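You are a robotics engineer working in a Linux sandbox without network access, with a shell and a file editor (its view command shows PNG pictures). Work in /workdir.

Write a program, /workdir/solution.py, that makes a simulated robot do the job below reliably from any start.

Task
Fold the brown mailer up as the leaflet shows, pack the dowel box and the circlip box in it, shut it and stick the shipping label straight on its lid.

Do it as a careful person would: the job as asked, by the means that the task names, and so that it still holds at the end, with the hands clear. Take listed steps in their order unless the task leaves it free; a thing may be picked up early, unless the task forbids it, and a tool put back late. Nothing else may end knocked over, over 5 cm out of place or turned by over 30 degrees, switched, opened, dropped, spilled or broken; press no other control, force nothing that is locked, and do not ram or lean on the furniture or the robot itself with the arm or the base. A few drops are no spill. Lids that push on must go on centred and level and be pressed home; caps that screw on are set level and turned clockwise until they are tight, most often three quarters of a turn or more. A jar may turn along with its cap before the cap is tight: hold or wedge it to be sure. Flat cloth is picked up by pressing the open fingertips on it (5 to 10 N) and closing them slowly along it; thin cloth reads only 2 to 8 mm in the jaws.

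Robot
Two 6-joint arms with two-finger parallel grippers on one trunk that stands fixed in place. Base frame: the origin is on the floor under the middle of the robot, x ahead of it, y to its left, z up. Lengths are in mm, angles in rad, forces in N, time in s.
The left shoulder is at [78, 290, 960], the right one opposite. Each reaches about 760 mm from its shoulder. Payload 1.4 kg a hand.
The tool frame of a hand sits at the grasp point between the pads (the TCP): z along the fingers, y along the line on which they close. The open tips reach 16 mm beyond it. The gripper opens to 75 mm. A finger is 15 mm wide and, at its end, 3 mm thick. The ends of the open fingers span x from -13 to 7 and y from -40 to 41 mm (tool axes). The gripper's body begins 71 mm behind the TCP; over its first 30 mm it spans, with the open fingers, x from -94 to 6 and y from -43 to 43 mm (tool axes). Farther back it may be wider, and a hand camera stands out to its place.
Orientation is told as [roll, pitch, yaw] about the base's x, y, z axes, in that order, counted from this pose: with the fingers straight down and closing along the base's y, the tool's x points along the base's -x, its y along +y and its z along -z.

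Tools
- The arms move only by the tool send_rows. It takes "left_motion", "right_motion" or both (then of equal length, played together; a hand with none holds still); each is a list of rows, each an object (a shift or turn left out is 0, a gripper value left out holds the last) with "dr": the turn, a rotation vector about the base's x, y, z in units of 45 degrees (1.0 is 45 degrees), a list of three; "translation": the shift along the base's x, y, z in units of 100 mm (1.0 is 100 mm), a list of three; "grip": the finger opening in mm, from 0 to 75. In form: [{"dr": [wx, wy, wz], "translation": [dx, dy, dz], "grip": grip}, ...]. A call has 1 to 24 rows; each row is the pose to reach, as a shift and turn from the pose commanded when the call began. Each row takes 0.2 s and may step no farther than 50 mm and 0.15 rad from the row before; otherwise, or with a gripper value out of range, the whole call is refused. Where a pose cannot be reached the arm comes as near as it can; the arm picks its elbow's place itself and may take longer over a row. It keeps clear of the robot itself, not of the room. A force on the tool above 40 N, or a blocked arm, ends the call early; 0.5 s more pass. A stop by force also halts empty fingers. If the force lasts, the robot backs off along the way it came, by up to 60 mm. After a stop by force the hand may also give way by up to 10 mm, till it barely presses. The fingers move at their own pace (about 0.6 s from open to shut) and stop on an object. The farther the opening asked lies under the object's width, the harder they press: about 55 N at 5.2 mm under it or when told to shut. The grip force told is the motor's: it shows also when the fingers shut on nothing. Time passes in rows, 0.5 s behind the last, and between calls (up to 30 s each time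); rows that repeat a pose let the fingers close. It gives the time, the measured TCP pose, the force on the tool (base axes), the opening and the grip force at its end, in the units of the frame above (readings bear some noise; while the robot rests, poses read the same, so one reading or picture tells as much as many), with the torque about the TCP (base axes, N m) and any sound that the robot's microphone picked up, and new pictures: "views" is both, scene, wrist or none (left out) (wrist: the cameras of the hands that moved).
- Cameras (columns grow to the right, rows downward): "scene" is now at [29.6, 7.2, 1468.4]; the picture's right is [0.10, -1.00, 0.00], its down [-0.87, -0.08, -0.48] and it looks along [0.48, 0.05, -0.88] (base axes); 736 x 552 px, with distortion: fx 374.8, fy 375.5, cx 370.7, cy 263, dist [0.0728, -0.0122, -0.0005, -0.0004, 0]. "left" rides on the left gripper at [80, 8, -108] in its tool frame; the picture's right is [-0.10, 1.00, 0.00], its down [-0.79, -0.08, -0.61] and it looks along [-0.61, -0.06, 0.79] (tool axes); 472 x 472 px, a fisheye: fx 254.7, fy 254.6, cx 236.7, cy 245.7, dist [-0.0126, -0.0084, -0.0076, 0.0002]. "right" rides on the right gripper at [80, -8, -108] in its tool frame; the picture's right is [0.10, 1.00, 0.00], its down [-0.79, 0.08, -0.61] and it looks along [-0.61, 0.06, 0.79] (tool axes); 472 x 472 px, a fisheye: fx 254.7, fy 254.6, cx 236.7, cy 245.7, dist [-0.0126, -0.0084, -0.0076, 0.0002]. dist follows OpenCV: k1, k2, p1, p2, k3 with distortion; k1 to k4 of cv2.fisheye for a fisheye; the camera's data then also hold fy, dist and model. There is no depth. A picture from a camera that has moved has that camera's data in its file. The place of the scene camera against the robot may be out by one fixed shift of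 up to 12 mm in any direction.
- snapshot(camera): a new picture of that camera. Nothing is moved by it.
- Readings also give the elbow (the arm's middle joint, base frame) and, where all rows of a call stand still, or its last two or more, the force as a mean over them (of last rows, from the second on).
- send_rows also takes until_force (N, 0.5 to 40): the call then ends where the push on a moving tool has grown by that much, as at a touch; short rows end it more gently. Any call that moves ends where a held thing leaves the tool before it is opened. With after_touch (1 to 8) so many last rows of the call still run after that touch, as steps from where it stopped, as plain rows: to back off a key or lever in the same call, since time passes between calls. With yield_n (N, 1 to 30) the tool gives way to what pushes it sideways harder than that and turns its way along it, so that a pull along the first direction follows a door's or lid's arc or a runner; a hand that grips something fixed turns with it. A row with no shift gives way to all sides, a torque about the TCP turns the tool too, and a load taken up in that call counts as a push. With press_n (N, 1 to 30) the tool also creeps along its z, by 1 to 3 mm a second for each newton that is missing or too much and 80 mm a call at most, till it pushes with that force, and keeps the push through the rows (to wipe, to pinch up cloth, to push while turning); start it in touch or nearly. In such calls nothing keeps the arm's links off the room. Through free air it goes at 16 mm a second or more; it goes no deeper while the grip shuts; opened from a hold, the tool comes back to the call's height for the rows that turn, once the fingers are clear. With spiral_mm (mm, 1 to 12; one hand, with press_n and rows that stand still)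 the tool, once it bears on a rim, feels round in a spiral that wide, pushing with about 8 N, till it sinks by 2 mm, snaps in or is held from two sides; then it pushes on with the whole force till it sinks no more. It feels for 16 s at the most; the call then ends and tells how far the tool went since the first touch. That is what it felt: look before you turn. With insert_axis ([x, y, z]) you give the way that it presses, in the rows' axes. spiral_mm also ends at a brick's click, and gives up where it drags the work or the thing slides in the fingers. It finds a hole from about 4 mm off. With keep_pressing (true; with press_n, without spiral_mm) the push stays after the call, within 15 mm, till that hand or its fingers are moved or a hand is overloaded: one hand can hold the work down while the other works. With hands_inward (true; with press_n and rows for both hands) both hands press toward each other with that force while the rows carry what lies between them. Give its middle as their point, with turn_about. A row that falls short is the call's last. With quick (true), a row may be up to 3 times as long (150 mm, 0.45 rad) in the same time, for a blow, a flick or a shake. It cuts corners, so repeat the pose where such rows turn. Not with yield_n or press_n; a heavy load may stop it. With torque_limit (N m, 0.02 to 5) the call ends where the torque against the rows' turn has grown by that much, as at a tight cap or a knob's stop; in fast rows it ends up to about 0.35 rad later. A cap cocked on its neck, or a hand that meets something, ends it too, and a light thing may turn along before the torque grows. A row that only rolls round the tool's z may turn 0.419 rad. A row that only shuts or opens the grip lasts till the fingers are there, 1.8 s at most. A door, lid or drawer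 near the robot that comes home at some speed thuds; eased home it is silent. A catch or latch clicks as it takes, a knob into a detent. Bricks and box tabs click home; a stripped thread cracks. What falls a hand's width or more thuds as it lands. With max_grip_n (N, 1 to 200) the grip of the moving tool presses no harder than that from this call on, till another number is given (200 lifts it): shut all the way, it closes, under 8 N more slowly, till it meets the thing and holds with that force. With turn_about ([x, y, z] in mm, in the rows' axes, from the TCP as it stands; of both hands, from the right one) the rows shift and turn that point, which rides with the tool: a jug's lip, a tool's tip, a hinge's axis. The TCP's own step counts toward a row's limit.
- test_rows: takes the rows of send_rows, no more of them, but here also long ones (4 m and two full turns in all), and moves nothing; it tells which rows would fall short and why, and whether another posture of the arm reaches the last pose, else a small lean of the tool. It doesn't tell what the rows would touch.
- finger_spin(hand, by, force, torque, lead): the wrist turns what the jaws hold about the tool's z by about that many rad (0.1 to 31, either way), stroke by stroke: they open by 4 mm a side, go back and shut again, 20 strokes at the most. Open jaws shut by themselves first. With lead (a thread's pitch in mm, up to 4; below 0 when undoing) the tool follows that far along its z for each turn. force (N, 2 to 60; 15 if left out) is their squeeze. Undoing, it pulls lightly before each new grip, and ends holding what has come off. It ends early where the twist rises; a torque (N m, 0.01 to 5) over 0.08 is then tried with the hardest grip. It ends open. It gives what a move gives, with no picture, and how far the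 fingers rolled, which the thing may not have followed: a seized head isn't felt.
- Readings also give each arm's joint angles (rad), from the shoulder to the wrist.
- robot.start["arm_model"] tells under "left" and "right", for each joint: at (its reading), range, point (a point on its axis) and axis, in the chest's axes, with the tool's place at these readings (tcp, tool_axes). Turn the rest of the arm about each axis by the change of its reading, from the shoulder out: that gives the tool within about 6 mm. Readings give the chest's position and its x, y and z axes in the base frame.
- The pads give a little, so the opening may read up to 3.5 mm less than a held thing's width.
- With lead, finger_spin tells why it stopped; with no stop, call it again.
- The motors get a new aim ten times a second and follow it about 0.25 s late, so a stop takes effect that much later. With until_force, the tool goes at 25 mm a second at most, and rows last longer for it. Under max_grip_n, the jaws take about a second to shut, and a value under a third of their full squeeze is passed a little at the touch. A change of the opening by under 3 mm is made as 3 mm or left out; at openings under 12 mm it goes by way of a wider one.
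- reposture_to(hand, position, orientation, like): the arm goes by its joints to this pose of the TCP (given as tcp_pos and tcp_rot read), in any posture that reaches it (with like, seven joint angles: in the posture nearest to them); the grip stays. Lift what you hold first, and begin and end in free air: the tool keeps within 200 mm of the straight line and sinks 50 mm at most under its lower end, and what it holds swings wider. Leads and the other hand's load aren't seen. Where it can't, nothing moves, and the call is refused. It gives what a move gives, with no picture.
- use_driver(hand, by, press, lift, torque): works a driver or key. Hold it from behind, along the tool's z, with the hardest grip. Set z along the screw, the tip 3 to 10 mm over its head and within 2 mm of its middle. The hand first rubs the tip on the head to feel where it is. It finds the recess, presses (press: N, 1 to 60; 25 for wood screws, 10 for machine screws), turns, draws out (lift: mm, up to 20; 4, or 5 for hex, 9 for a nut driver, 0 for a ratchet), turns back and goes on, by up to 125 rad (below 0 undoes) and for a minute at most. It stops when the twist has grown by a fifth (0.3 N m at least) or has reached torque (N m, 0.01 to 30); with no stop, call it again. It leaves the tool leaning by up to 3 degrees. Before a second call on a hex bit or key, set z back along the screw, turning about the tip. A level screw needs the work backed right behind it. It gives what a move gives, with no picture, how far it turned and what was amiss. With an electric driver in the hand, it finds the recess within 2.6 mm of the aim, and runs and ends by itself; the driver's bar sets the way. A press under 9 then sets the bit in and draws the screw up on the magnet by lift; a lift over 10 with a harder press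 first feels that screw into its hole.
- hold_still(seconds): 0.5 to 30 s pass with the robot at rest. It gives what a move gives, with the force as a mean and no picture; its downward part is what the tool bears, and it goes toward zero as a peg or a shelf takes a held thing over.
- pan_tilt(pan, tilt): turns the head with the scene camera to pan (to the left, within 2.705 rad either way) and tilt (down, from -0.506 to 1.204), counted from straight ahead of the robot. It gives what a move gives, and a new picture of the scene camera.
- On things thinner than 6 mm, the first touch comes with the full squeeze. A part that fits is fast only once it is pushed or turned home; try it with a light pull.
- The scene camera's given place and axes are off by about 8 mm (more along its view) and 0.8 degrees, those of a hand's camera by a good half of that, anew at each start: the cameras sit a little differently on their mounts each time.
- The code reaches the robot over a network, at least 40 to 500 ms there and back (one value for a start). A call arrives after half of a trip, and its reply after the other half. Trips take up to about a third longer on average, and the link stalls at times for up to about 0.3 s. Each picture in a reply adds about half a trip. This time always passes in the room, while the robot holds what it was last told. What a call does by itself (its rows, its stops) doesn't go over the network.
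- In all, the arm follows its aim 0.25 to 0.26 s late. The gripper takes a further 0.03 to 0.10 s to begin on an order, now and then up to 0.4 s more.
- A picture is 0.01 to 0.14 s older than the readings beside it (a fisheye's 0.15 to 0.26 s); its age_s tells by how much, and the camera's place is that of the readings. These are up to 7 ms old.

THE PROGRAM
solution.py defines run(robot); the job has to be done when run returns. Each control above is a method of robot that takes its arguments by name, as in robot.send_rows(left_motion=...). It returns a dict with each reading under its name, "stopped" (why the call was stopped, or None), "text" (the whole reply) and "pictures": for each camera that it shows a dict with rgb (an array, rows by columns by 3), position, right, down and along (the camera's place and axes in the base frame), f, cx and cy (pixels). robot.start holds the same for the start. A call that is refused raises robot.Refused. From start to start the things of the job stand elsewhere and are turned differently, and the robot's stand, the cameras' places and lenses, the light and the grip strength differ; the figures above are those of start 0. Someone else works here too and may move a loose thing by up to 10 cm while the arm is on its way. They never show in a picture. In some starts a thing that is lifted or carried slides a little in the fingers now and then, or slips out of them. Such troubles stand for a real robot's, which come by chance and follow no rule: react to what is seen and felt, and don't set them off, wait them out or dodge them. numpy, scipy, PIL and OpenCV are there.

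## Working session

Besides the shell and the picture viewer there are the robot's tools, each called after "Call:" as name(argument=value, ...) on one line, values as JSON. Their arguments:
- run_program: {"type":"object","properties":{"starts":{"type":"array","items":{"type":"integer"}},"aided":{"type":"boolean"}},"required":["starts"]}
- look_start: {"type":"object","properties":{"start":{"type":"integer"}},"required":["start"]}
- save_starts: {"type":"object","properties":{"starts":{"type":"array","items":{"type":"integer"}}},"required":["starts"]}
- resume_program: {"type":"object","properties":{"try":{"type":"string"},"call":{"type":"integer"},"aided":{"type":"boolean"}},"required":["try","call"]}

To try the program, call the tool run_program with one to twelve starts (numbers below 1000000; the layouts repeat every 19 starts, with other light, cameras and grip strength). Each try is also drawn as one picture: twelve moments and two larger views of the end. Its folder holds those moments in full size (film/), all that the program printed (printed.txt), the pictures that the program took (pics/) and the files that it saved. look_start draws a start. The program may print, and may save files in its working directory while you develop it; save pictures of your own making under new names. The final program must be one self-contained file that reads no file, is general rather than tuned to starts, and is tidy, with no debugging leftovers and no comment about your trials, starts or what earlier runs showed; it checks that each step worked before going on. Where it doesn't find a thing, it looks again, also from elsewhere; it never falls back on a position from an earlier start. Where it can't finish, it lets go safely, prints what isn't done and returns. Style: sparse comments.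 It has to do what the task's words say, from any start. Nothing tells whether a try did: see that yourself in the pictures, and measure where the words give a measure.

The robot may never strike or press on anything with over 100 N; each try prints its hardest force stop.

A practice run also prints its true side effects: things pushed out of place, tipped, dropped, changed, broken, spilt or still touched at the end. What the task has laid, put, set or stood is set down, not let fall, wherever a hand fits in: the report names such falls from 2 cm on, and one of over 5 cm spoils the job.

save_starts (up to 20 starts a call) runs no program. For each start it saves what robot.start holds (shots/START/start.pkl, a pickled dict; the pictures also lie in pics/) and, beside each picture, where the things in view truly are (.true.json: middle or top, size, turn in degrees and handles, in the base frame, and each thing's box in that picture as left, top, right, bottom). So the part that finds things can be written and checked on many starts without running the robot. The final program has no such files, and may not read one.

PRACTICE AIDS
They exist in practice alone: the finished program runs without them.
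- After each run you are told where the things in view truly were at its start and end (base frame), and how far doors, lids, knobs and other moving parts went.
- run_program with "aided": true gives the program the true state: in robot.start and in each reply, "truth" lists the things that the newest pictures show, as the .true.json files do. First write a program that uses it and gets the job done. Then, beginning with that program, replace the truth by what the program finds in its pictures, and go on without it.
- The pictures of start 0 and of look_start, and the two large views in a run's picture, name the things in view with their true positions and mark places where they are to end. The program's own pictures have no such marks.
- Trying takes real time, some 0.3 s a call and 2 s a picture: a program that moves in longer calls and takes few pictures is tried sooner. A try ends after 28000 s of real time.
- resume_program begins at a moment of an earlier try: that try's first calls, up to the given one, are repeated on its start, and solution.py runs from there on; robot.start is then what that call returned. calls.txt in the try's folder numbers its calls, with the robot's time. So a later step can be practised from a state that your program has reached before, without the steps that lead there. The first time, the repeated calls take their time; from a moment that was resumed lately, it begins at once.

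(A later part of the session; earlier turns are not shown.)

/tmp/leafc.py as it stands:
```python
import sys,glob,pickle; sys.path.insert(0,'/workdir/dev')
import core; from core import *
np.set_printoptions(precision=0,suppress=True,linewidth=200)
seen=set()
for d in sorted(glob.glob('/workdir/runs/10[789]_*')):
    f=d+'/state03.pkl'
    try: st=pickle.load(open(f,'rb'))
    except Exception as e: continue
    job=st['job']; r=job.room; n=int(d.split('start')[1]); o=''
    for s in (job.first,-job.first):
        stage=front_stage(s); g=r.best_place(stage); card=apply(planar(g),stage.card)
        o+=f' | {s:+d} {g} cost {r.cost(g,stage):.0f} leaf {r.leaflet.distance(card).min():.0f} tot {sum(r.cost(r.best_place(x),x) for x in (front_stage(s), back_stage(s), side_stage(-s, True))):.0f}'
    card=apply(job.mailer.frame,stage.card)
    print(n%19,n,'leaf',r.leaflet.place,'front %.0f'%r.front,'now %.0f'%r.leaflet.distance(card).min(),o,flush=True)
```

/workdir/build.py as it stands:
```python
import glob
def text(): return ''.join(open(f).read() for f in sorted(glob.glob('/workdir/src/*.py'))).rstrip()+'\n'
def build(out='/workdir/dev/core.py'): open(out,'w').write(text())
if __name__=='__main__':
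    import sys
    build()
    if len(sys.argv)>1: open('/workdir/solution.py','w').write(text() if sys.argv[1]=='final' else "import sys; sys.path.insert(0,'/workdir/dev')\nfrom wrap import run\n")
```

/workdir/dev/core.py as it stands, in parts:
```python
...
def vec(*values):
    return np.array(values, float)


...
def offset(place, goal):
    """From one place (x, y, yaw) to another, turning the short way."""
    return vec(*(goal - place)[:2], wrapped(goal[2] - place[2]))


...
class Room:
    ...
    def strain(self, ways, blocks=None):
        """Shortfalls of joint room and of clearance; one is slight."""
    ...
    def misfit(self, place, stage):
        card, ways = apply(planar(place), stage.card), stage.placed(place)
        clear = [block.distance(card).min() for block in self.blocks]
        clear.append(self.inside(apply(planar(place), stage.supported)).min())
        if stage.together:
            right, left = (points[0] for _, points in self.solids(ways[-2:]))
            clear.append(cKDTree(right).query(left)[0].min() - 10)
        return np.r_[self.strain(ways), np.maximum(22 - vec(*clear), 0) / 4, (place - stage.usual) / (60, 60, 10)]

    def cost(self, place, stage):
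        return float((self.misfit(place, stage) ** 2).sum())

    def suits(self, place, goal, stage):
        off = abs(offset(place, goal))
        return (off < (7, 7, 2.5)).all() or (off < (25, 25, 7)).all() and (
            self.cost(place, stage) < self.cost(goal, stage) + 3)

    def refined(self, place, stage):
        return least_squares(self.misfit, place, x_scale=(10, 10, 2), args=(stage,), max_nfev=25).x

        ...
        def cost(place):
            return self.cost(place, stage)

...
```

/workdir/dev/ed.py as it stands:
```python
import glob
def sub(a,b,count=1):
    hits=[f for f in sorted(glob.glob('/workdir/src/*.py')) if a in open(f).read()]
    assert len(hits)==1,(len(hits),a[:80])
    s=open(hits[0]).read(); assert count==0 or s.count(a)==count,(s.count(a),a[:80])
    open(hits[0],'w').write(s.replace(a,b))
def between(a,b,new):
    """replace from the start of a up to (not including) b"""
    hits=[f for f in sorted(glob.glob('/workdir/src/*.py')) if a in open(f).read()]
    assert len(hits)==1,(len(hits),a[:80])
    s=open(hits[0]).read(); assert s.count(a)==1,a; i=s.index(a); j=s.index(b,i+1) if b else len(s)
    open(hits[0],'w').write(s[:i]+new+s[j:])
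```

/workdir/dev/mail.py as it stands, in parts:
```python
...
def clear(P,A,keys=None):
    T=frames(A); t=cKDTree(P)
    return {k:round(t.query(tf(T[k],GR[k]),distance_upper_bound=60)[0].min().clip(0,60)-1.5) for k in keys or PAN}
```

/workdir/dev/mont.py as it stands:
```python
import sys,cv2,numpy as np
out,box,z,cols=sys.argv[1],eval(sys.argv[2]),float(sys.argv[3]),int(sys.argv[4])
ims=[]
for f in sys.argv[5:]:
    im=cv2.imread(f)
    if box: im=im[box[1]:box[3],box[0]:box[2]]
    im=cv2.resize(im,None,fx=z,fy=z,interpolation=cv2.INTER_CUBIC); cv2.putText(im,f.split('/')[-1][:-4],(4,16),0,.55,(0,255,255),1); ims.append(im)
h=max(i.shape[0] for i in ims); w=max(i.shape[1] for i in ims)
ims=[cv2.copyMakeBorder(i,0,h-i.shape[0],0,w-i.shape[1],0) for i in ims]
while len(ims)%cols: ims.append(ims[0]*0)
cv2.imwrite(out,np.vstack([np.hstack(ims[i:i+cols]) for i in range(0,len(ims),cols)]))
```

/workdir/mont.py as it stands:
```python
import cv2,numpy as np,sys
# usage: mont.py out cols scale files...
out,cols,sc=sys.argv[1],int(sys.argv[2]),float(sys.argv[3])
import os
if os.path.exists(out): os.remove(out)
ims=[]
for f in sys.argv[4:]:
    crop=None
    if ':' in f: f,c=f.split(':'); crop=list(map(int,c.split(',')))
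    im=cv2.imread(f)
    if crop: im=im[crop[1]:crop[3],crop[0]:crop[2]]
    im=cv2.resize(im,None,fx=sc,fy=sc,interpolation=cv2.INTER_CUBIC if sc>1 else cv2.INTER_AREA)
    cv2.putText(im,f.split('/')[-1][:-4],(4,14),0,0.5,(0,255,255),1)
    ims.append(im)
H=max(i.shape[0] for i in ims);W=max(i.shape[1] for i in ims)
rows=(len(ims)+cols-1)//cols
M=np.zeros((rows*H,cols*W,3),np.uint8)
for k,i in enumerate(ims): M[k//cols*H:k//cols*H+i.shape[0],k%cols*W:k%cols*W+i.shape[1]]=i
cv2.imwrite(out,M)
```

```bash
cd /workdir && sed -n '150,160p;185,194p' runs/109_start81/calls.txt | awk '{printf "%s:%s%s ", $1,$2,($4=="send_rows"?"":"("$4")")}'; echo; sed -n 92,97p runs/109_start81/log.txt | cut -c1-170; python dev/mont.py /tmp/a.png "(200,100,620,400)" 1.7 2 runs/112_start119/film/{09,10}*.png
```

```text
150:413.0 151:415.1 152:415.5(snapshot) 153:420.2 154:422.3 155:425.2 156:427.5 157:430.2 158:432.6 159:436.3 160:440.8 185:512.9 186:513.3(snapshot) 187:516.2 188:520.1 189:522.2 190:525.1 191:527.6 192:530.4 193:532.7 194:536.4 
149 first_side/take_lid/hold/renew_hold R[37. 54. 62.] lag[ 4.  0. -3.] f[ 1.  2. 12.] g2.3 M419,83,-98 
150 first_side/take_lid/hand_over/release L[-52. -55.  87.] lag[-0.  1. -4.] f[ 0.  0. -1.] g28.5 M419,83,-98 
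152   fit card [428.  83. -98.] share 0.93 err 8.5,0.3,0.5  [1]
154 first_side/raise_side/hook L[-222.    8.    0.] lag[-0.  1. -1.] f[-0.  1.  5.] g36.5 M419,83,-98 
155 first_side/raise_side/hook L[-214.    8.   19.] lag[-1.  1. -4.] f[-6.  1. -1.] g36.9 M417,87,-98 liw=6 lwt=6
156 first_side/raise_side/hook L[-214.    8.   19.] lag[-4. -2. -3.] f[-8.  0.  0.] g36.9 M417,87,-98 
```

View /workdir/runs/112_start119/film.png

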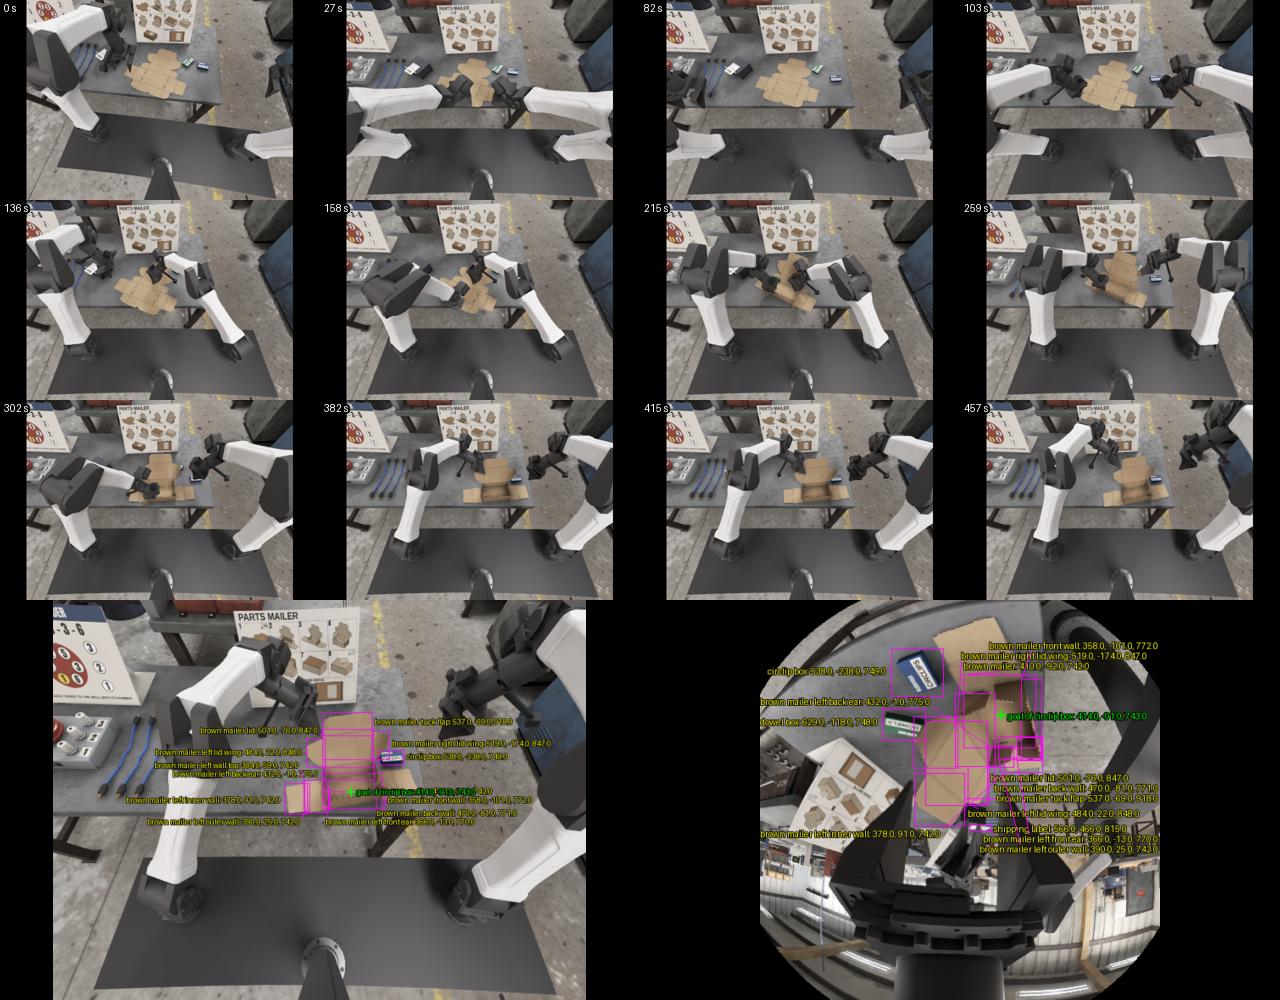

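```bash
cd /workdir && cat > /tmp/e.py <<'EOF'
import sys; sys.path.insert(0,'dev')
from ed import *
sub('''        return np.r_[self.strain(ways), np.maximum(22 - vec(*clear), 0) / 4, (place - stage.usual) / (60, 60, 10)]
''','''        jamming = max(18 - clear[0], 0)        # card that touches the leaflet's foot sticks under it
        return np.r_[self.strain(ways), np.maximum(22 - vec(*clear), 0) / 4, jamming,
                     (place - stage.usual) / (60, 60, 10)]
''')
between('''        off = abs(offset(place, goal))
        return (off < (7''','''
    def refined''','''        off, excess = abs(offset(place, goal)), self.cost(place, stage) - self.cost(goal, stage)
        return (off < (7, 7, 2.5)).all() and excess < 25 or (off < (25, 25, 7)).all() and excess < 3
''')
EOF
python /tmp/e.py; python build.py dev; sed -i 's/r=job.room; /r=job.room; r.places={}; /; s/10\[789\]_/10[89]_/' /tmp/leafc.py; sed -i "s/    job=st\['job'\]/    if int(d.split('start')[1])%19 not in (0,3,4,5,8,10,17): continue\n    job=st['job']/" /tmp/leafc.py; python /tmp/leafc.py | sort -n
```

```text
0 76 leaf [719.   1.   1.] front 204 now 20  | -1 [ 357.   47. -118.] cost 2 leaf 20 tot 4 | +1 [357. -58. -61.] cost 2 leaf 20 tot 5
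0 76 leaf [719.   1.   1.] front 204 now 20  | -1 [ 357.   47. -118.] cost 2 leaf 20 tot 4 | +1 [357. -58. -61.] cost 2 leaf 20 tot 5
3 79 leaf [735.  -1.  -5.] front 203 now 21  | -1 [ 364.   46. -113.] cost 0 leaf 22 tot 1 | +1 [364. -51. -67.] cost 0 leaf 22 tot 10
4 80 leaf [723. -43.  -2.] front 194 now 33  | +1 [357. -95. -59.] cost 3 leaf 30 tot 35 | -1 [ 352.  -93. -109.] cost 28 leaf 17 tot 39
5 81 leaf [887. 115.   4.] front 344 now 125  | +1 [426. -92. -69.] cost 137 leaf 122 tot 163 | -1 [ 423.  116. -114.] cost 103 leaf 119 tot 127
5 81 leaf [889.  91.   4.] front 344 now 124  | +1 [426. -93. -68.] cost 136 leaf 123 tot 163 | -1 [ 423.  115. -114.] cost 104 leaf 120 tot 127
8 84 leaf [737. -48.  -3.] front 214 now 22  | -1 [ 364.  -33. -110.] cost 3 leaf 22 tot 4 | +1 [365. -52. -68.] cost 0 leaf 25 tot 8
8 84 leaf [737. -48.  -3.] front 214 now 22  | -1 [ 364.  -34. -110.] cost 3 leaf 22 tot 4 | +1 [365. -52. -68.] cost 0 leaf 25 tot 8
10 86 leaf [693. -33.  -1.] front 203 now 20  | -1 [ 346.   48. -127.] cost 7 leaf 19 tot 11 | +1 [346. -54. -54.] cost 13 leaf 18 tot 25
10 86 leaf [695. -34.   0.] front 203 now 20  | -1 [ 347.   47. -127.] cost 6 leaf 19 tot 9 | +1 [346. -56. -54.] cost 12 leaf 18 tot 24
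17 93 leaf [719. -63.  -5.] front 186 now 19  | +1 [ 357. -119.  -63.] cost 5 leaf 18 tot 27 | -1 [354. -37. -96.] cost 28 leaf 17 tot 36
```

```bash
cd /workdir && ls && cat dev/cfg.json && wc -l src/*.py && head -20 solution.py && ls runs | tail -15
```

```text
build.py
dev
mont.py
pics
runs
shots
show.py
solution.py
src
start0
v
{}
   171 src/a_geometry.py
   133 src/b_arm.py
    63 src/c_mailer.py
   263 src/d_vision.py
    77 src/e_sight.py
   187 src/f_motion.py
   345 src/g_paths.py
   261 src/h_plan.py
   708 src/i_job.py
  2208 total
import sys; sys.path.insert(0,'/workdir/dev')
from wrap import run
109_start93
110_start78
111_start78
112_start114
112_start115
112_start116
112_start117
112_start118
112_start119
112_start120
112_start121
112_start122
112_start123
112_start124
112_start125
```

```bash
cd /workdir && cat src/i_job.py
```

```text
# ---------------------------------------------------------------- the job

ONE_LAYER, TWO_LAYERS = (1.0, 3.9), (3.3, 8.0)
SHUT, *AJAR = ({'lid': lid, 'tuck': tuck} for lid, tuck in ((90, 88), (72, 90), (60, 75), (60, 10)))
HEAD_TILT = 1.08


def expect(condition, trouble):
    if not condition:
        raise Unfinished(trouble)


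class Job:
    """The steps of the job. `first` is the hand that begins the folding."""

    def __init__(self, robot):
        self.body = Body(robot)
        self.sight = Sight(list(self.body.arms.values()))
        self.mailer = self.room = self.label = self.first = self.label_grasp = None
        self.boxes, self.pinches, self.exits = {}, {}, {}

    # ---- moving in the mailer's frame

    def placed(self, side, ways):
        return [way.placed(self.mailer.frame, side) for way in ways]

    def move(self, side, ways, wait=0):
        self.body.move({side: self.placed(side, ways)}, wait)

    def travel(self, side, way, height=110):
        self.body.travel({side: way.placed(self.mailer.frame, side)}, TABLE + height)

    def lag(self, side, way):
        return self.body.lag(side, *self.placed(side, [way])) @ self.mailer.frame[:3, :3] * (side, 1, 1)

    def rest(self, side):
        self.travel(side, REST)

    def pinch(self, side, ways, layers=ONE_LAYER):
        self.move(side, ways, wait=3)
        return layers[0] < self.body.gap(side) < layers[1]

    def press(self, side, way, height=100):
        self.travel(side, way.but(12 * UP, force=TCP), height)
        self.body.holds[side] = self.body.press(side, way.placed(self.mailer.frame, side))
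        self.exits[side] = [way.but(force=TCP, pace=20), way.but(28 * UP, force=TCP, pace=20)]

    def hold(self, side, way, leave):
        """The hand, which has pinched the card, takes over the holding."""
        self.pinches[side], self.exits[side] = way, leave
        self.renew_hold(side)

    def renew_hold(self, side):
        self.body.holds[side], = self.placed(side, [self.pinches[side]])
        self.body.move({side: [self.body.holds[side]]}, wait=1)

    def release(self, side):
        if self.body.holds.pop(side, None):
            self.move(side, self.exits.pop(side))

    def hold_front(self, side, angle):
        self.hold(side, by_front_wall(angle).but(force=-13 * UP, pace=8), leave_front(angle))

    def take_front(self, side, angle):
        for _ in range(3):
            way = by_front_wall(angle)
            self.travel(side, way.but(45 * UP, grip=34))
            self.move(side, [way])
            if self.pinch(side, [way.but(grip=0)]):
                self.hold_front(side, angle)
                return self.hand_over(side)
            self.move(side, [way.but(grip=34), way.but(45 * UP)])
            self.rest(side)
            self.look()
        raise Unfinished('the front wall could not be gripped')

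    def take_lid(self, side, lean, force):
        for _ in range(3):
            far, near = reach_for_lid(self.mailer.folds['back'], self.mailer.folds['lid'])
            self.travel(side, far)
            self.move(side, [near])
            if self.pinch(side, [near.but(grip=30), near.but(grip=0)]):
                way = LID_GRIP.hold(lean, force)
                if -side in self.body.holds:
                    self.move(side, [way.but(force=(0, -6, -4))], wait=2)
                for push in (0, 2, 4):
                    self.hold(side, way.but(force=way.force - (0, push, 0)), LID_GRIP.leave(lean))
                    if self.lag(side, way)[1] < 5:
                        break
                self.fold({'back': 91, 'lid': lean - 1})
                return self.hand_over(side)
            self.move(side, [near, far])
            self.look({'back': 10, 'lid': 15})
        raise Unfinished('the lid could not be gripped')

    def hand_over(self, side):
        if -side in self.body.holds:
            self.release(-side)
            self.rest(-side)
        self.look()

    def carry(self, stage, angle):
        """The hand on the front wall slides the mailer to a place that suits the stage."""
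        side, = self.body.holds
        goal = self.room.best_place(stage)
        way = by_front_wall(angle).but(force=-1.5 * UP, pace=12)
        for _ in range(2):
            if self.room.suits(self.mailer.place, goal, stage):
                return
            self.rest(-side)
            places = np.linspace(self.mailer.place, self.mailer.place + offset(self.mailer.place, goal), 6)
            path = pushing([way.placed(planar(place), side) for place in places], 1.5)
            self.body.move({side: path}, wait=1)
            self.body.holds[side] = path[-1].but(self.body.lag(side, path[-1]) * (-1, -1, 0))
            self.body.move({side: [self.body.holds[side]]}, wait=1)
            self.mailer = Mailer(goal, self.mailer.folds)
            self.look(reach=20)
            self.renew_hold(side)

    # ---- looking

    def view(self, side=None):
        arm = self.body.arms.get(side)
        return self.sight.view(self.body.call('snapshot', camera=arm.name if arm else 'scene'), arm)

    def fold(self, folds):
        self.mailer = self.mailer.changed(folds)

    def look(self, doubts=(), reach=10, choices=()):
        """Brings the mailer's place up to date, and the folds that are in doubt or may be any of the choices."""
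        view = self.view()
        mailer = self.mailer.changed(choices[0] if choices else ())
        mailer, share = fit_shape([view], mailer, doubts, reach)
        if choices:
            mailer = max((mailer.changed(folds) for folds in choices), key=lambda shape: likeness(view, shape))
            mailer, share = fit_shape([view], mailer, {**dict.fromkeys(choices[0], 6), **dict(doubts)}, 6)
        if share < 0.5:
            mailer, _ = search(view, mailer, range(-30, 31, 3), 130)
            mailer, share = fit_shape([view], mailer, doubts, reach)
        expect(share > 0.3, 'the mailer is not seen as it should be')
        self.mailer = mailer
        return view

    def park(self, sides=SIDES, height=200):
        self.body.travel({side: PARKED.placed(FACING, side) for side in sides}, TABLE + height)

    def other_views(self):
        """With the hands away and the head turned, and then by the hands' cameras."""
        self.park()
        for pan in (0, -0.35, 0.35):
            self.body.call('pan_tilt', pan=pan, tilt=HEAD_TILT)
            view = self.view()
            self.body.call('pan_tilt', pan=0, tilt=HEAD_TILT)
            yield view
        for side in SIDES:
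            self.body.travel({side: SCOUTING.placed(FACING, side)}, TABLE + 180)
            self.body.dwell(0.5)
            view = self.view(side)
            self.park([side])
            yield view

    def find(self, name, finder, view):
        found = next(filter(None, map(finder, chain([view], self.other_views()))), None)
        expect(found, f'the {name} was not found')
        return found

    def find_box(self, name, view):
        return self.find(name, lambda seen: find_box(seen, *BOXES[name][:2]), view)

    def find_label(self, view):
        start = self.label or Block((500, 0, 0), LABEL_SIZE, shift(0, 0, FEEDER_TOP), 'paper')
        return self.find('label', lambda seen: find_label(seen, start, 110 if self.label else 540), view)

    def calibrate(self, looks, views=()):
        views = list(views)
        for way in looks:
            self.body.travel({side: way.placed(FACING, side) for side in SIDES}, TABLE + 100)
            self.body.dwell(0.5)
            views += [self.view(side) for side in SIDES]
        self.mailer = self.sight.learn(views, self.mailer)

    def survey(self):
        self.park()
        self.body.call('pan_tilt', pan=0, tilt=HEAD_TILT)
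        view = self.view()
        self.mailer = self.find('mailer', find_blank, view)
        self.calibrate(LOOKS, [view])
        expect(min(map(self.sight.count, self.body.arms.values())) >= 2, 'the hands\' cameras did not see the mailer')
        self.label = self.find_label(view)
        self.room = Room(self.body.arms, find_table(view, self.mailer.place), self.find('leaflet', find_leaflet, view),
                         self.label)
        self.boxes = {name: self.find_box(name, view) for name in BOXES}
        self.label_grasp = self.room.label_grasp(self.label)

        def cost(side):
            stages = (front_stage(side), back_stage(side), side_stage(-side, True))
            turn = offset(self.mailer.place, stages[0].usual)[2]
            return sum(self.room.cost(self.room.best_place(stage), stage) for stage in stages) + abs(turn) / 45

        self.first = min(SIDES, key=cost)

    # ---- the boxes

    def others(self, name, mailers=()):
        """What stands in the way of a hand at that box, with the open mailer in those frames."""
        return ([box for other, box in self.boxes.items() if other != name]
                + [Block((0, y, 0), size, T) for T in mailers for y, size in STANDING_SIZES])

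    def pick_box(self, name, box, grasp):
        """Tells whether the box came up in the hand."""
        body = self.body
        body.travel({RIGHT: grasp.but((-12, 0, 75), grip=75, pace=30).placed(box.frame)})
        body.dwell(0.5)
        view = self.view(RIGHT)
        seen, value = search(view, box, range(-10, 11, 5), 20, 2)
        seen, share = fit_shape([view], seen, reach=6)
        if value < 0.5 or share < 0.35:
            return False
        way = grasp.but(grip=box.size[1] + 22).placed(seen.frame)
        body.move({RIGHT: [way.but(22 * UP, pace=25), way]}, wait=1)
        body.move({RIGHT: [way.but(-body.lag(RIGHT, way) * 0.7, grip=0)]}, wait=4)
        if self.holds_box(name):
            body.move({RIGHT: [way.but(40 * UP, grip=None, pace=15)]})
        if not self.holds_box(name):
            body.move({RIGHT: [way.but(20 * UP, grip=75), way.but(75 * UP, grip=75, pace=25)]})
        return self.holds_box(name)

    def holds_box(self, name):
        return abs(self.body.gap(RIGHT) + 1 - BOXES[name][0][1]) < 4

    def put_box(self, name, grasp, T, height, opening):
        """Sets the held box down in that frame, from that height."""
        body, (size, colour, _) = self.body, BOXES[name]
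        above = grasp.placed(T).but(height * UP, pace=25)
        body.travel({RIGHT: above}, above.point[2])
        for _ in range(3):
            body.move({RIGHT: [above]}, wait=1)
            if not self.holds_box(name):
                return None
            held = Block((0, 0, 0), size, body.pose(RIGHT) @ inverse(grasp.pose), colour)
            held, share = fit_shape([self.view(RIGHT)], held, reach=10)
            way = grasp.placed(T @ shift(-held.place[0] * (share > 0.4), 0, 0))
            way = way.but(-body.lag(RIGHT, above) * (0.7, 0.7, 0))
            down = [way.but(height * UP), way.but(12 * UP, pace=14), way.but(force=-2 * UP, pace=4)]
            body.move({RIGHT: down}, wait=1)
            if body.lag(RIGHT, way)[2] < 24:
                body.move({RIGHT: [way.but(grip=size[1] + opening)]}, wait=2)
                return body.move({RIGHT: [way.but(20 * UP), way.but(height * UP, pace=20)]})
        raise Unfinished(f'the {name} could not be set down')

    def stage_box(self, name, swept, mailer):
        """Tells whether the box could be laid clear of those points, to be gripped beside the mailer in that frame."""
        body, room = self.body, self.room
        for _ in range(6):
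            box = self.boxes[name] = self.find_box(name, self.view())
            later = self.others(name, [mailer])
            if box.distance(swept).min() > 22 and room.best_grasp(box, later)[0] < 8:
                return True
            now = self.others(name, [self.mailer.frame] if self.mailer.folds['back'] > 45 else [])
            cost, box, grasp = room.best_grasp(box, now, (PACKING_PITCH, -5, 12))
            if cost > 10 and room.is_far(box):
                above, *ways = room.pull(box)
                crowding = room.parking(box, box_grasp(box.size), later, swept)[0]
                if crowding > 20 or room.reach_cost(ways, now) > room.reach_cost(ways, []) + 6:
                    return False
                body.travel({RIGHT: above})
                body.move({RIGHT: ways})
            else:
                crowding, spot = room.parking(box, grasp, later + now[len(self.boxes) - 1:], swept)
                if cost > 25 or crowding > 45 or abs(offset(spot.place, box.place)).max() < 10:
                    return False
                if self.pick_box(name, box, grasp):
                    self.put_box(name, grasp, spot.frame, 40, 20)
            self.park([RIGHT], 110)
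        self.boxes[name] = self.find_box(name, self.view())
        return False

    def clear_table(self):
        """Moves the boxes that lie where the mailer or a hand will pass, or else plans around them."""
        room, first = self.room, self.first
        stages = [front_stage(first), back_stage(first), ear_stage(), side_stage(-first, True),
                  side_stage(first, False), self.label_grasp[-1]]
        places = [room.best_place(stage) for stage in stages]
        dragged = room.route(self.mailer.place, places[0])
        swept = room.swept(stages + [Stage([])] * len(dragged), places + dragged)
        self.park()
        names = sorted(BOXES, key=lambda name: self.boxes[name].place[0])
        left = [name for name in names if not self.stage_box(name, swept, planar(places[-1]))]
        if left:
            room.avoid([self.boxes[name] for name in left])

    # ---- folding

    def drag_blank(self):
        stage = front_stage(self.first)
        goal = self.room.best_place(stage)
        aside = {side: Way((235, 330, 130), hand(50, -20), grip=0, pace=45).placed(FACING, side) for side in SIDES}
        self.body.travel(aside)
        self.look(reach=14)
        for _ in range(12):
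            before = self.mailer.place
            if self.room.suits(before, goal, stage):
                break
            end = self.room.route(before, goal)[0]
            paths = self.room.drag_stroke(before, end)
            self.body.travel({side: path[0].but(12 * UP, force=TCP, pace=30) for side, path in paths.items()},
                             TABLE + 50)
            self.body.move({side: [path[0].but(-2 * UP, force=TCP, pace=5), path[0].but(force=-6 * UP, pace=8), *path,
                                   path[-1].but(force=-UP), path[-1].but(25 * UP, force=TCP)]
                            for side, path in paths.items()})
            self.body.travel(aside, TABLE + 60)
            self.mailer = Mailer(end)
            self.look(reach=20)
            near = (abs(offset(self.mailer.place, goal)) < (20, 20, 7)).all()
            if near and (abs(offset(before, self.mailer.place)) < (3, 3, 1)).all():
                break
        else:
            raise Unfinished('the mailer could not be brought within reach')
        self.calibrate(LOOKS[1:3], [self.view()])

    def hook(self, side, hook):
        """Tells whether the pad got under the flap's edge."""
< truncated lines 323-392 >
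... self.travel(side, near[0])
            self.move(side, near[1:] + push, wait=1)
            self.body.dwell(3)
            self.move(side, leave)
            self.rest(side)
            self.look({'back': 8, 'lid': 6}, choices=[{(ear, side): angle} for angle in range(90, -50, -15)])
            if self.mailer.folds[ear, side] > 65:
                return
        raise Unfinished(f'a {ear} could not be folded in')

    def fold_ears(self):
        self.carry(ear_stage(), 88)
        for side in (-self.first, self.first):
            if side in self.body.holds:
                self.take_front(-side, 88)
            for ear in EARS:
                self.fold_ear(side, ear)

    def raise_side(self, side):
        for _ in range(4):
            if self.hook(side, SIDE_HOOK):
                self.move(side, CURL, wait=1)
                if self.pinch(side, [PINCH_SIDE]):
                    self.move(side, RAISE_SIDE, wait=1)
                    for higher in (12, 24):        # pinched near its edge, the wall is still bent at the knee
                        if self.lag(side, RAISE_SIDE[-1])[0] > 8:
                            self.move(side, [RAISE_SIDE[-1].but(higher * UP)], wait=1)
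                    self.move(side, LEAVE_SIDE + BEHIND_SIDE[:1])
                    self.fold(side_folds(side, 44, 8, 5))
                    self.look({'back': 5, 'lid': 5})
                    return
            self.rest(side)
            self.look()
        raise Unfinished('a side wall could not be lifted')

    def roll_side(self, side):
        """Tells whether the inner wall went down inside. One that has sprung out again is bent already."""
        bent = self.mailer.folds['inner', side] > 30
        self.move(side, BEHIND_SIDE + (ROLL_AGAIN if bent else ROLL_OVER), wait=1)
        for path in (ROLL_DOWN[:2], ROLL_DOWN[2:]):
            self.move(side, [way.but(force=-3 * bent * OUT) for way in path], wait=1)
            if self.lag(side, path[-1])[::2].max() > 13:
                self.move(side, [ROLL_OVER[-1].but(35 * UP, force=TCP, pace=20)])
                return False
        return True

    def seat_side(self, side):
        """Tells whether the tabs clicked."""
        clicks, held = self.body.clicks, np.sign(self.pinches[-side].point[1])
        squeeze, jammed = SQUEEZE_SIDE + seating(), False
        again = [rocking(8 * held), seating(3 * held), rocking(8 * held), squeeze]
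        for path in [SWING_SIDE + seating(), seating(), *again * 3]:
            with suppress(Stopped):
                self.move(side, squeeze if jammed else path)
            high = self.lag(side, path[-1])[2]
            if self.body.clicks > clicks or high > 30 or self.body.gap(side) > 18:
                break
            jammed = high > 10 and not jammed
        self.move(side, OFF_SIDE)
        return self.body.clicks > clicks

    def latch_side(self, side):
        locked = {**side_folds(side), **ear_folds(90, [side])}
        states = [locked] + [side_folds(side, 50, top, inner) for top, inner in ((10, 10), (35, 40), (48, 65))]
        for tried in range(4):
            self.renew_hold(-side)
            if tried:
                self.look({'back': 5, 'lid': 5}, choices=states)
            stands = self.mailer.folds['outer', side] > 75
            self.travel(side, OFF_SIDE[-1] if stands else BEHIND_SIDE[0], 95)
            if stands:
                self.move(side, OFF_SIDE[2:3])
            clicked = (stands or self.roll_side(side)) and self.seat_side(side)
            self.rest(side)
            self.fold({'back': 91, 'lid': -27})
            self.look({'back': 5, 'lid': 5}, choices=states)
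            if clicked and self.mailer.folds['outer', side] > 75:
                return self.fold({**locked, 'front': 89, 'back': 91, 'lid': -27})
        raise Unfinished('an inner wall did not lock')

    def first_side(self):
        side = -self.first
        self.carry(side_stage(side, True), 88)
        self.take_lid(-side, -25, 12)
        self.raise_side(side)
        self.latch_side(side)

    def second_side(self):
        side = self.first
        self.take_front(-side, 93)
        self.carry(side_stage(side, False), 93)
        self.raise_side(side)
        self.latch_side(side)

    def slide(self, stage):
        side = -self.first
        if side not in self.body.holds:
            self.take_front(side, 93)
        self.carry(stage, 93)
        self.release(side)
        self.park()
        self.look({'lid': 8})

    def fetch_box(self, name):
        """Brings the box to where it can be gripped; if the mailer hinders that, it is slid aside meanwhile."""
        T = self.mailer.frame
        if not self.stage_box(name, apply(T, FLOOR_CORNERS), T):
            self.slide(aside_stage(-self.first))
            for other in sorted(self.boxes, key=lambda other: self.boxes[other].place[1]):
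                self.stage_box(other, apply(T, FLOOR_CORNERS), T)
            self.slide(self.label_grasp[-1])

    def pack_box(self, name):
        _, colour, place = BOXES[name]
        for _ in range(5):
            self.fetch_box(name)
            cost, box, grasp = self.room.best_grasp(self.boxes[name], self.others(name, [self.mailer.frame]))
            if cost < 30 and self.pick_box(name, box, grasp):
                self.look({'lid': 8})
                T = self.mailer.frame
                if apply(inverse(T), box.frame[:3, 3])[0] > 160:
                    beside = grasp.placed(T @ planar((220, 5, place[2]), 40))
                    self.body.travel({RIGHT: beside}, beside.point[2])
                self.put_box(name, grasp, T @ planar(place, CARD), 86, 7)
            self.park([RIGHT], 110)
            view = self.look({'lid': 8})
            if colour_inside(view, self.mailer, colour) > 250:
                return self.boxes.pop(name)
        raise Unfinished(f'the {name} is not in the mailer')

    def pack(self):
        self.room.avoid([])
        self.slide(self.label_grasp[-1])
        while self.boxes:
            self.pack_box(min(self.boxes, key=lambda name: self.room.best_grasp(
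                self.boxes[name], self.others(name, [self.mailer.frame]))[0]))

    # ---- the lid

    def fold_wing(self, side):
        grip, (near, sweep) = WING_GRIPS[side], WINGS[side]
        for _ in range(3):
            self.travel(side, near[0], 130)
            self.move(side, near[1:])
            self.move(side, sweep)
            if self.pinch(side, [grip.way(0, grip=0, pace=6)], TWO_LAYERS):
                self.hold(side, grip.hold(0, 18 if grip.flip > 0 else 12), grip.leave(0))
                self.fold({('wing', side): 172})
                return
            self.move(side, grip.leave(0))
            self.look()
        raise Unfinished('a wing of the lid could not be folded')

    def fold_wings(self):
        self.take_lid(LEFT, 0, 18)
        self.fold_wing(RIGHT)
        self.release(LEFT)
        self.move(LEFT, [Way((200, 20, 190), hand(yaw, 0)) for yaw in (60, 0, -40)])
        self.look()
        self.fold_wing(LEFT)
        self.release(RIGHT)
        self.fold({('wing', RIGHT): 104})
        self.look()

    def push_tuck(self, ways):
        """Gives the finger's angle and radius about the crease, which sways with the lid, and the force it needs."""
        def sway():
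            return self.lag(LEFT, WING_GRIPS[LEFT].way(0)) * (0, 1.6, 0)

        ways = [way.but(sway()) for way in ways]
        self.body.move({RIGHT: self.placed(RIGHT, ways)}, wait=1, share=0.55)
        lag, force = self.lag(RIGHT, ways[-1]), np.linalg.norm(ways[-1].force)
        _, y, z = ways[-1].point + lag - TUCK_CREASE - sway()
        return np.degrees(np.arctan2(-y, z)), np.hypot(y, z), force - 0.2 * lag @ ways[-1].force / force

    def fold_tuck(self):
        """The soft arm would overshoot the short flap, so each push starts from where the finger has got to."""
        self.move(RIGHT, REACH_TUCK)
        for _ in range(3):
            angle, force, aim = 0, 3, 42
            for _ in range(18):
                angle, radius, force = self.push_tuck([tucking(min(angle + 16, 116), force, radius=aim)])
                aim = np.clip(aim + 0.6 * (38 - radius), 28, 47)
                force = np.clip(min(force, force * radius / 38), 1, np.interp(angle, (30, 80), (7, 5.5)))
                if angle > 104 or not 20 < radius < 50:
                    break
            if angle > 104 and radius < 50:
                closing = [tucking(119, force, 50, aim), tucking(123, 0.85 * force, 35, aim)]
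                angle, radius, _ = self.push_tuck(closing)
                if radius > 20 and self.body.reading(RIGHT, 'force')[2] > 1.8 and self.body.gap(RIGHT) < 42:
                    return
            above = tucking(0).but((0, -radius * sind(angle), 30), pace=20)
            self.move(RIGHT, [above, REACH_TUCK[-1].but(35 * UP), REACH_TUCK[-1]])
        raise Unfinished('the tuck flap could not be folded')

    def shut_lid(self):
        body = self.body
        self.fold_tuck()
        turning = [WING_GRIPS[LEFT].hold(lean, 10) for lean in HALF_SHUT]
        body.move({RIGHT: self.placed(RIGHT, STEER_HALF), LEFT: self.placed(LEFT, turning)}, wait=1)
        del body.holds[LEFT]
        self.move(LEFT, LEAVE_HALF)
        self.move(LEFT, [Way((190, 40, 150), hand(yaw, 0, roll), grip=0) for yaw, roll in ((-60, 25), (0, 20), (50, 5))]
                  + REACH_BACK)
        self.fold({'lid': 41, 'tuck': 114, ('wing', LEFT): 103})
        self.look()
        stop = BACKSTOP.but(force=(0, -3, 0))
        body.move({RIGHT: self.placed(RIGHT, STEER_DOWN + TUCK_IN),
                   LEFT: self.placed(LEFT, [stop] * len(STEER_DOWN) + [BACKSTOP] * len(TUCK_IN))}, wait=1)
        expect(self.lag(RIGHT, TUCK_IN[-1])[2] < 20, 'the tuck flap did not go in')
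        self.move(RIGHT, PRESS_LID, wait=2)
        expect(self.lag(RIGHT, PRESS_LID[-1])[2] < 10, 'the lid did not go down')
        body.move({RIGHT: self.placed(RIGHT, OFF_LID), LEFT: self.placed(LEFT, LEAVE_BACK)})
        self.travel(RIGHT, REST.but(grip=0))
        self.fold(SHUT)
        self.look()
        view = self.view(RIGHT)
        seen = fit_shape([view], self.mailer, reach=6)[0]
        expect(max((SHUT, *AJAR), key=lambda folds: likeness(view, seen.changed(folds))) is SHUT, 'the lid is not shut')

    # ---- the label

    def take_label(self):
        body, (heading, slope, *_) = self.body, self.label_grasp
        self.park([LEFT])
        self.label = self.find_label(self.view())
        ways = [way.placed(self.label.frame) for way in taking_label(heading, slope)]
        body.travel({LEFT: ways[0]}, TABLE + 165)
        body.move({LEFT: ways[1:3]}, wait=1)
        body.move({LEFT: ways[3:4]}, wait=3)
        body.move({LEFT: ways[4:]}, wait=1)

    def label_on_lid(self):
        """The label's place in the mailer's frame, if it lies on the lid."""
        views = [self.view(), self.view(RIGHT)]
        label = Block((*LABEL_SPOT[:2], 0), LABEL_SIZE, self.mailer.frame @ shift(0, 0, HEIGHT), 'paper')
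        starts = [label] + [search(view, label, range(-30, 31, 5), 30, 2)[0] for view in views]
        label, share = max((fit_shape(views, start, reach=8) for start in starts), key=lambda fit: fit[1])
        return label.place if share > 0.4 and max(likeness(view, label) for view in views) > 120 else None

    def lay_label(self):
        """Lays the held label straight on the lid; gives the frame of the hand's path, if the label is there."""
        heading, _, slope, _ = self.label_grasp
        self.look()
        self.travel(RIGHT, WATCH)
        T = self.mailer.frame
        lay = laying_label(heading, slope)
        self.body.travel({LEFT: lay[0].placed(T)}, TABLE + 160)
        for last in (False, False, True):
            self.body.move({LEFT: [way.placed(T) for way in lay]}, wait=1)
            place = self.label_on_lid()
            if place is not None and (last or (abs(place - LAID) < (12, 8, 5)).all()):
                return T
            self.body.move({LEFT: [way.placed(T) for way in lay[::-1]]})
            if place is None:
                return None
            T = T @ planar(LAID, 0) @ inverse(planar(place, 0))

    def stick_label(self):
        body, (heading, _, slope, _) = self.body, self.label_grasp
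        for _ in range(3):
            self.take_label()
            T = self.lay_label()
            if T is not None:
                break
        else:
            raise Unfinished('the label did not come along')
        self.press(RIGHT, dab(0, 25))
        opened, *away = (way.placed(T) for way in leaving_label(heading, slope))
        body.move({LEFT: [opened]}, wait=3, share=0)
        body.move({LEFT: away}, share=0)
        self.release(RIGHT)
        self.travel(RIGHT, WATCH)
        self.park([LEFT], 150)
        for x, y in ((0, 0), (-18, -28), (18, -28), (18, 28), (-18, 28)):
            self.press(RIGHT, dab(x, y), 75)
            self.release(RIGHT)
        self.travel(RIGHT, WATCH)
        self.look()
        place = self.label_on_lid()
        self.park()
        expect(place is not None and abs(place[2]) < 10, 'the label is not straight on the lid')

    def let_go(self):
        """Sets down a box that is still held, opens the hands where they are and lifts them away."""
        body = self.body
        body.holds.clear()
        if any(map(self.holds_box, self.boxes)) and body.reading(RIGHT, 'grip_force') > 10:
            body.call('send_rows', right_motion=[{'translation': [0, 0, -row / 10]} for row in range(1, 19)],
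                      until_force=8)
            body.aims = {side: arm.read_pose(body.reply) for side, arm in body.arms.items()}
        for side in SIDES:
            T = body.pose(side)
            here = Way(apply(T, TIP), T[:3, :3], grip=min(body.gap(side) + 25, 75), pace=15)
            body.move({side: [here]}, wait=2)
            body.move({side: [here.but(-40 * T[:3, 2]), here.but(60 * UP - 40 * T[:3, 2])]})

    def steps(self):
        return [('finding the things', self.survey), ('making room', self.clear_table),
                ('bringing the mailer within reach', self.drag_blank), ('the front wall', self.raise_front),
                ('the back wall', self.raise_back), ('the ears', self.fold_ears), ('one side', self.first_side),
                ('the other side', self.second_side), ('packing', self.pack), ('the wings', self.fold_wings),
                ('shutting the lid', self.shut_lid), ('the label', self.stick_label)]


def run(robot):
    job = Job(robot)
    steps = job.steps()
    for done, (_, step) in enumerate(steps):
        try:
            step()
        except (Unfinished, robot.Refused, ValueError) as trouble:
            print(f'Stopped because {trouble}. Not done: ' + ', '.join(name for name, _ in steps[done:]) + '.')
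            with suppress(Unfinished, robot.Refused):
                job.let_go()
            return
    print('The mailer is folded, packed, shut and labelled.')
```

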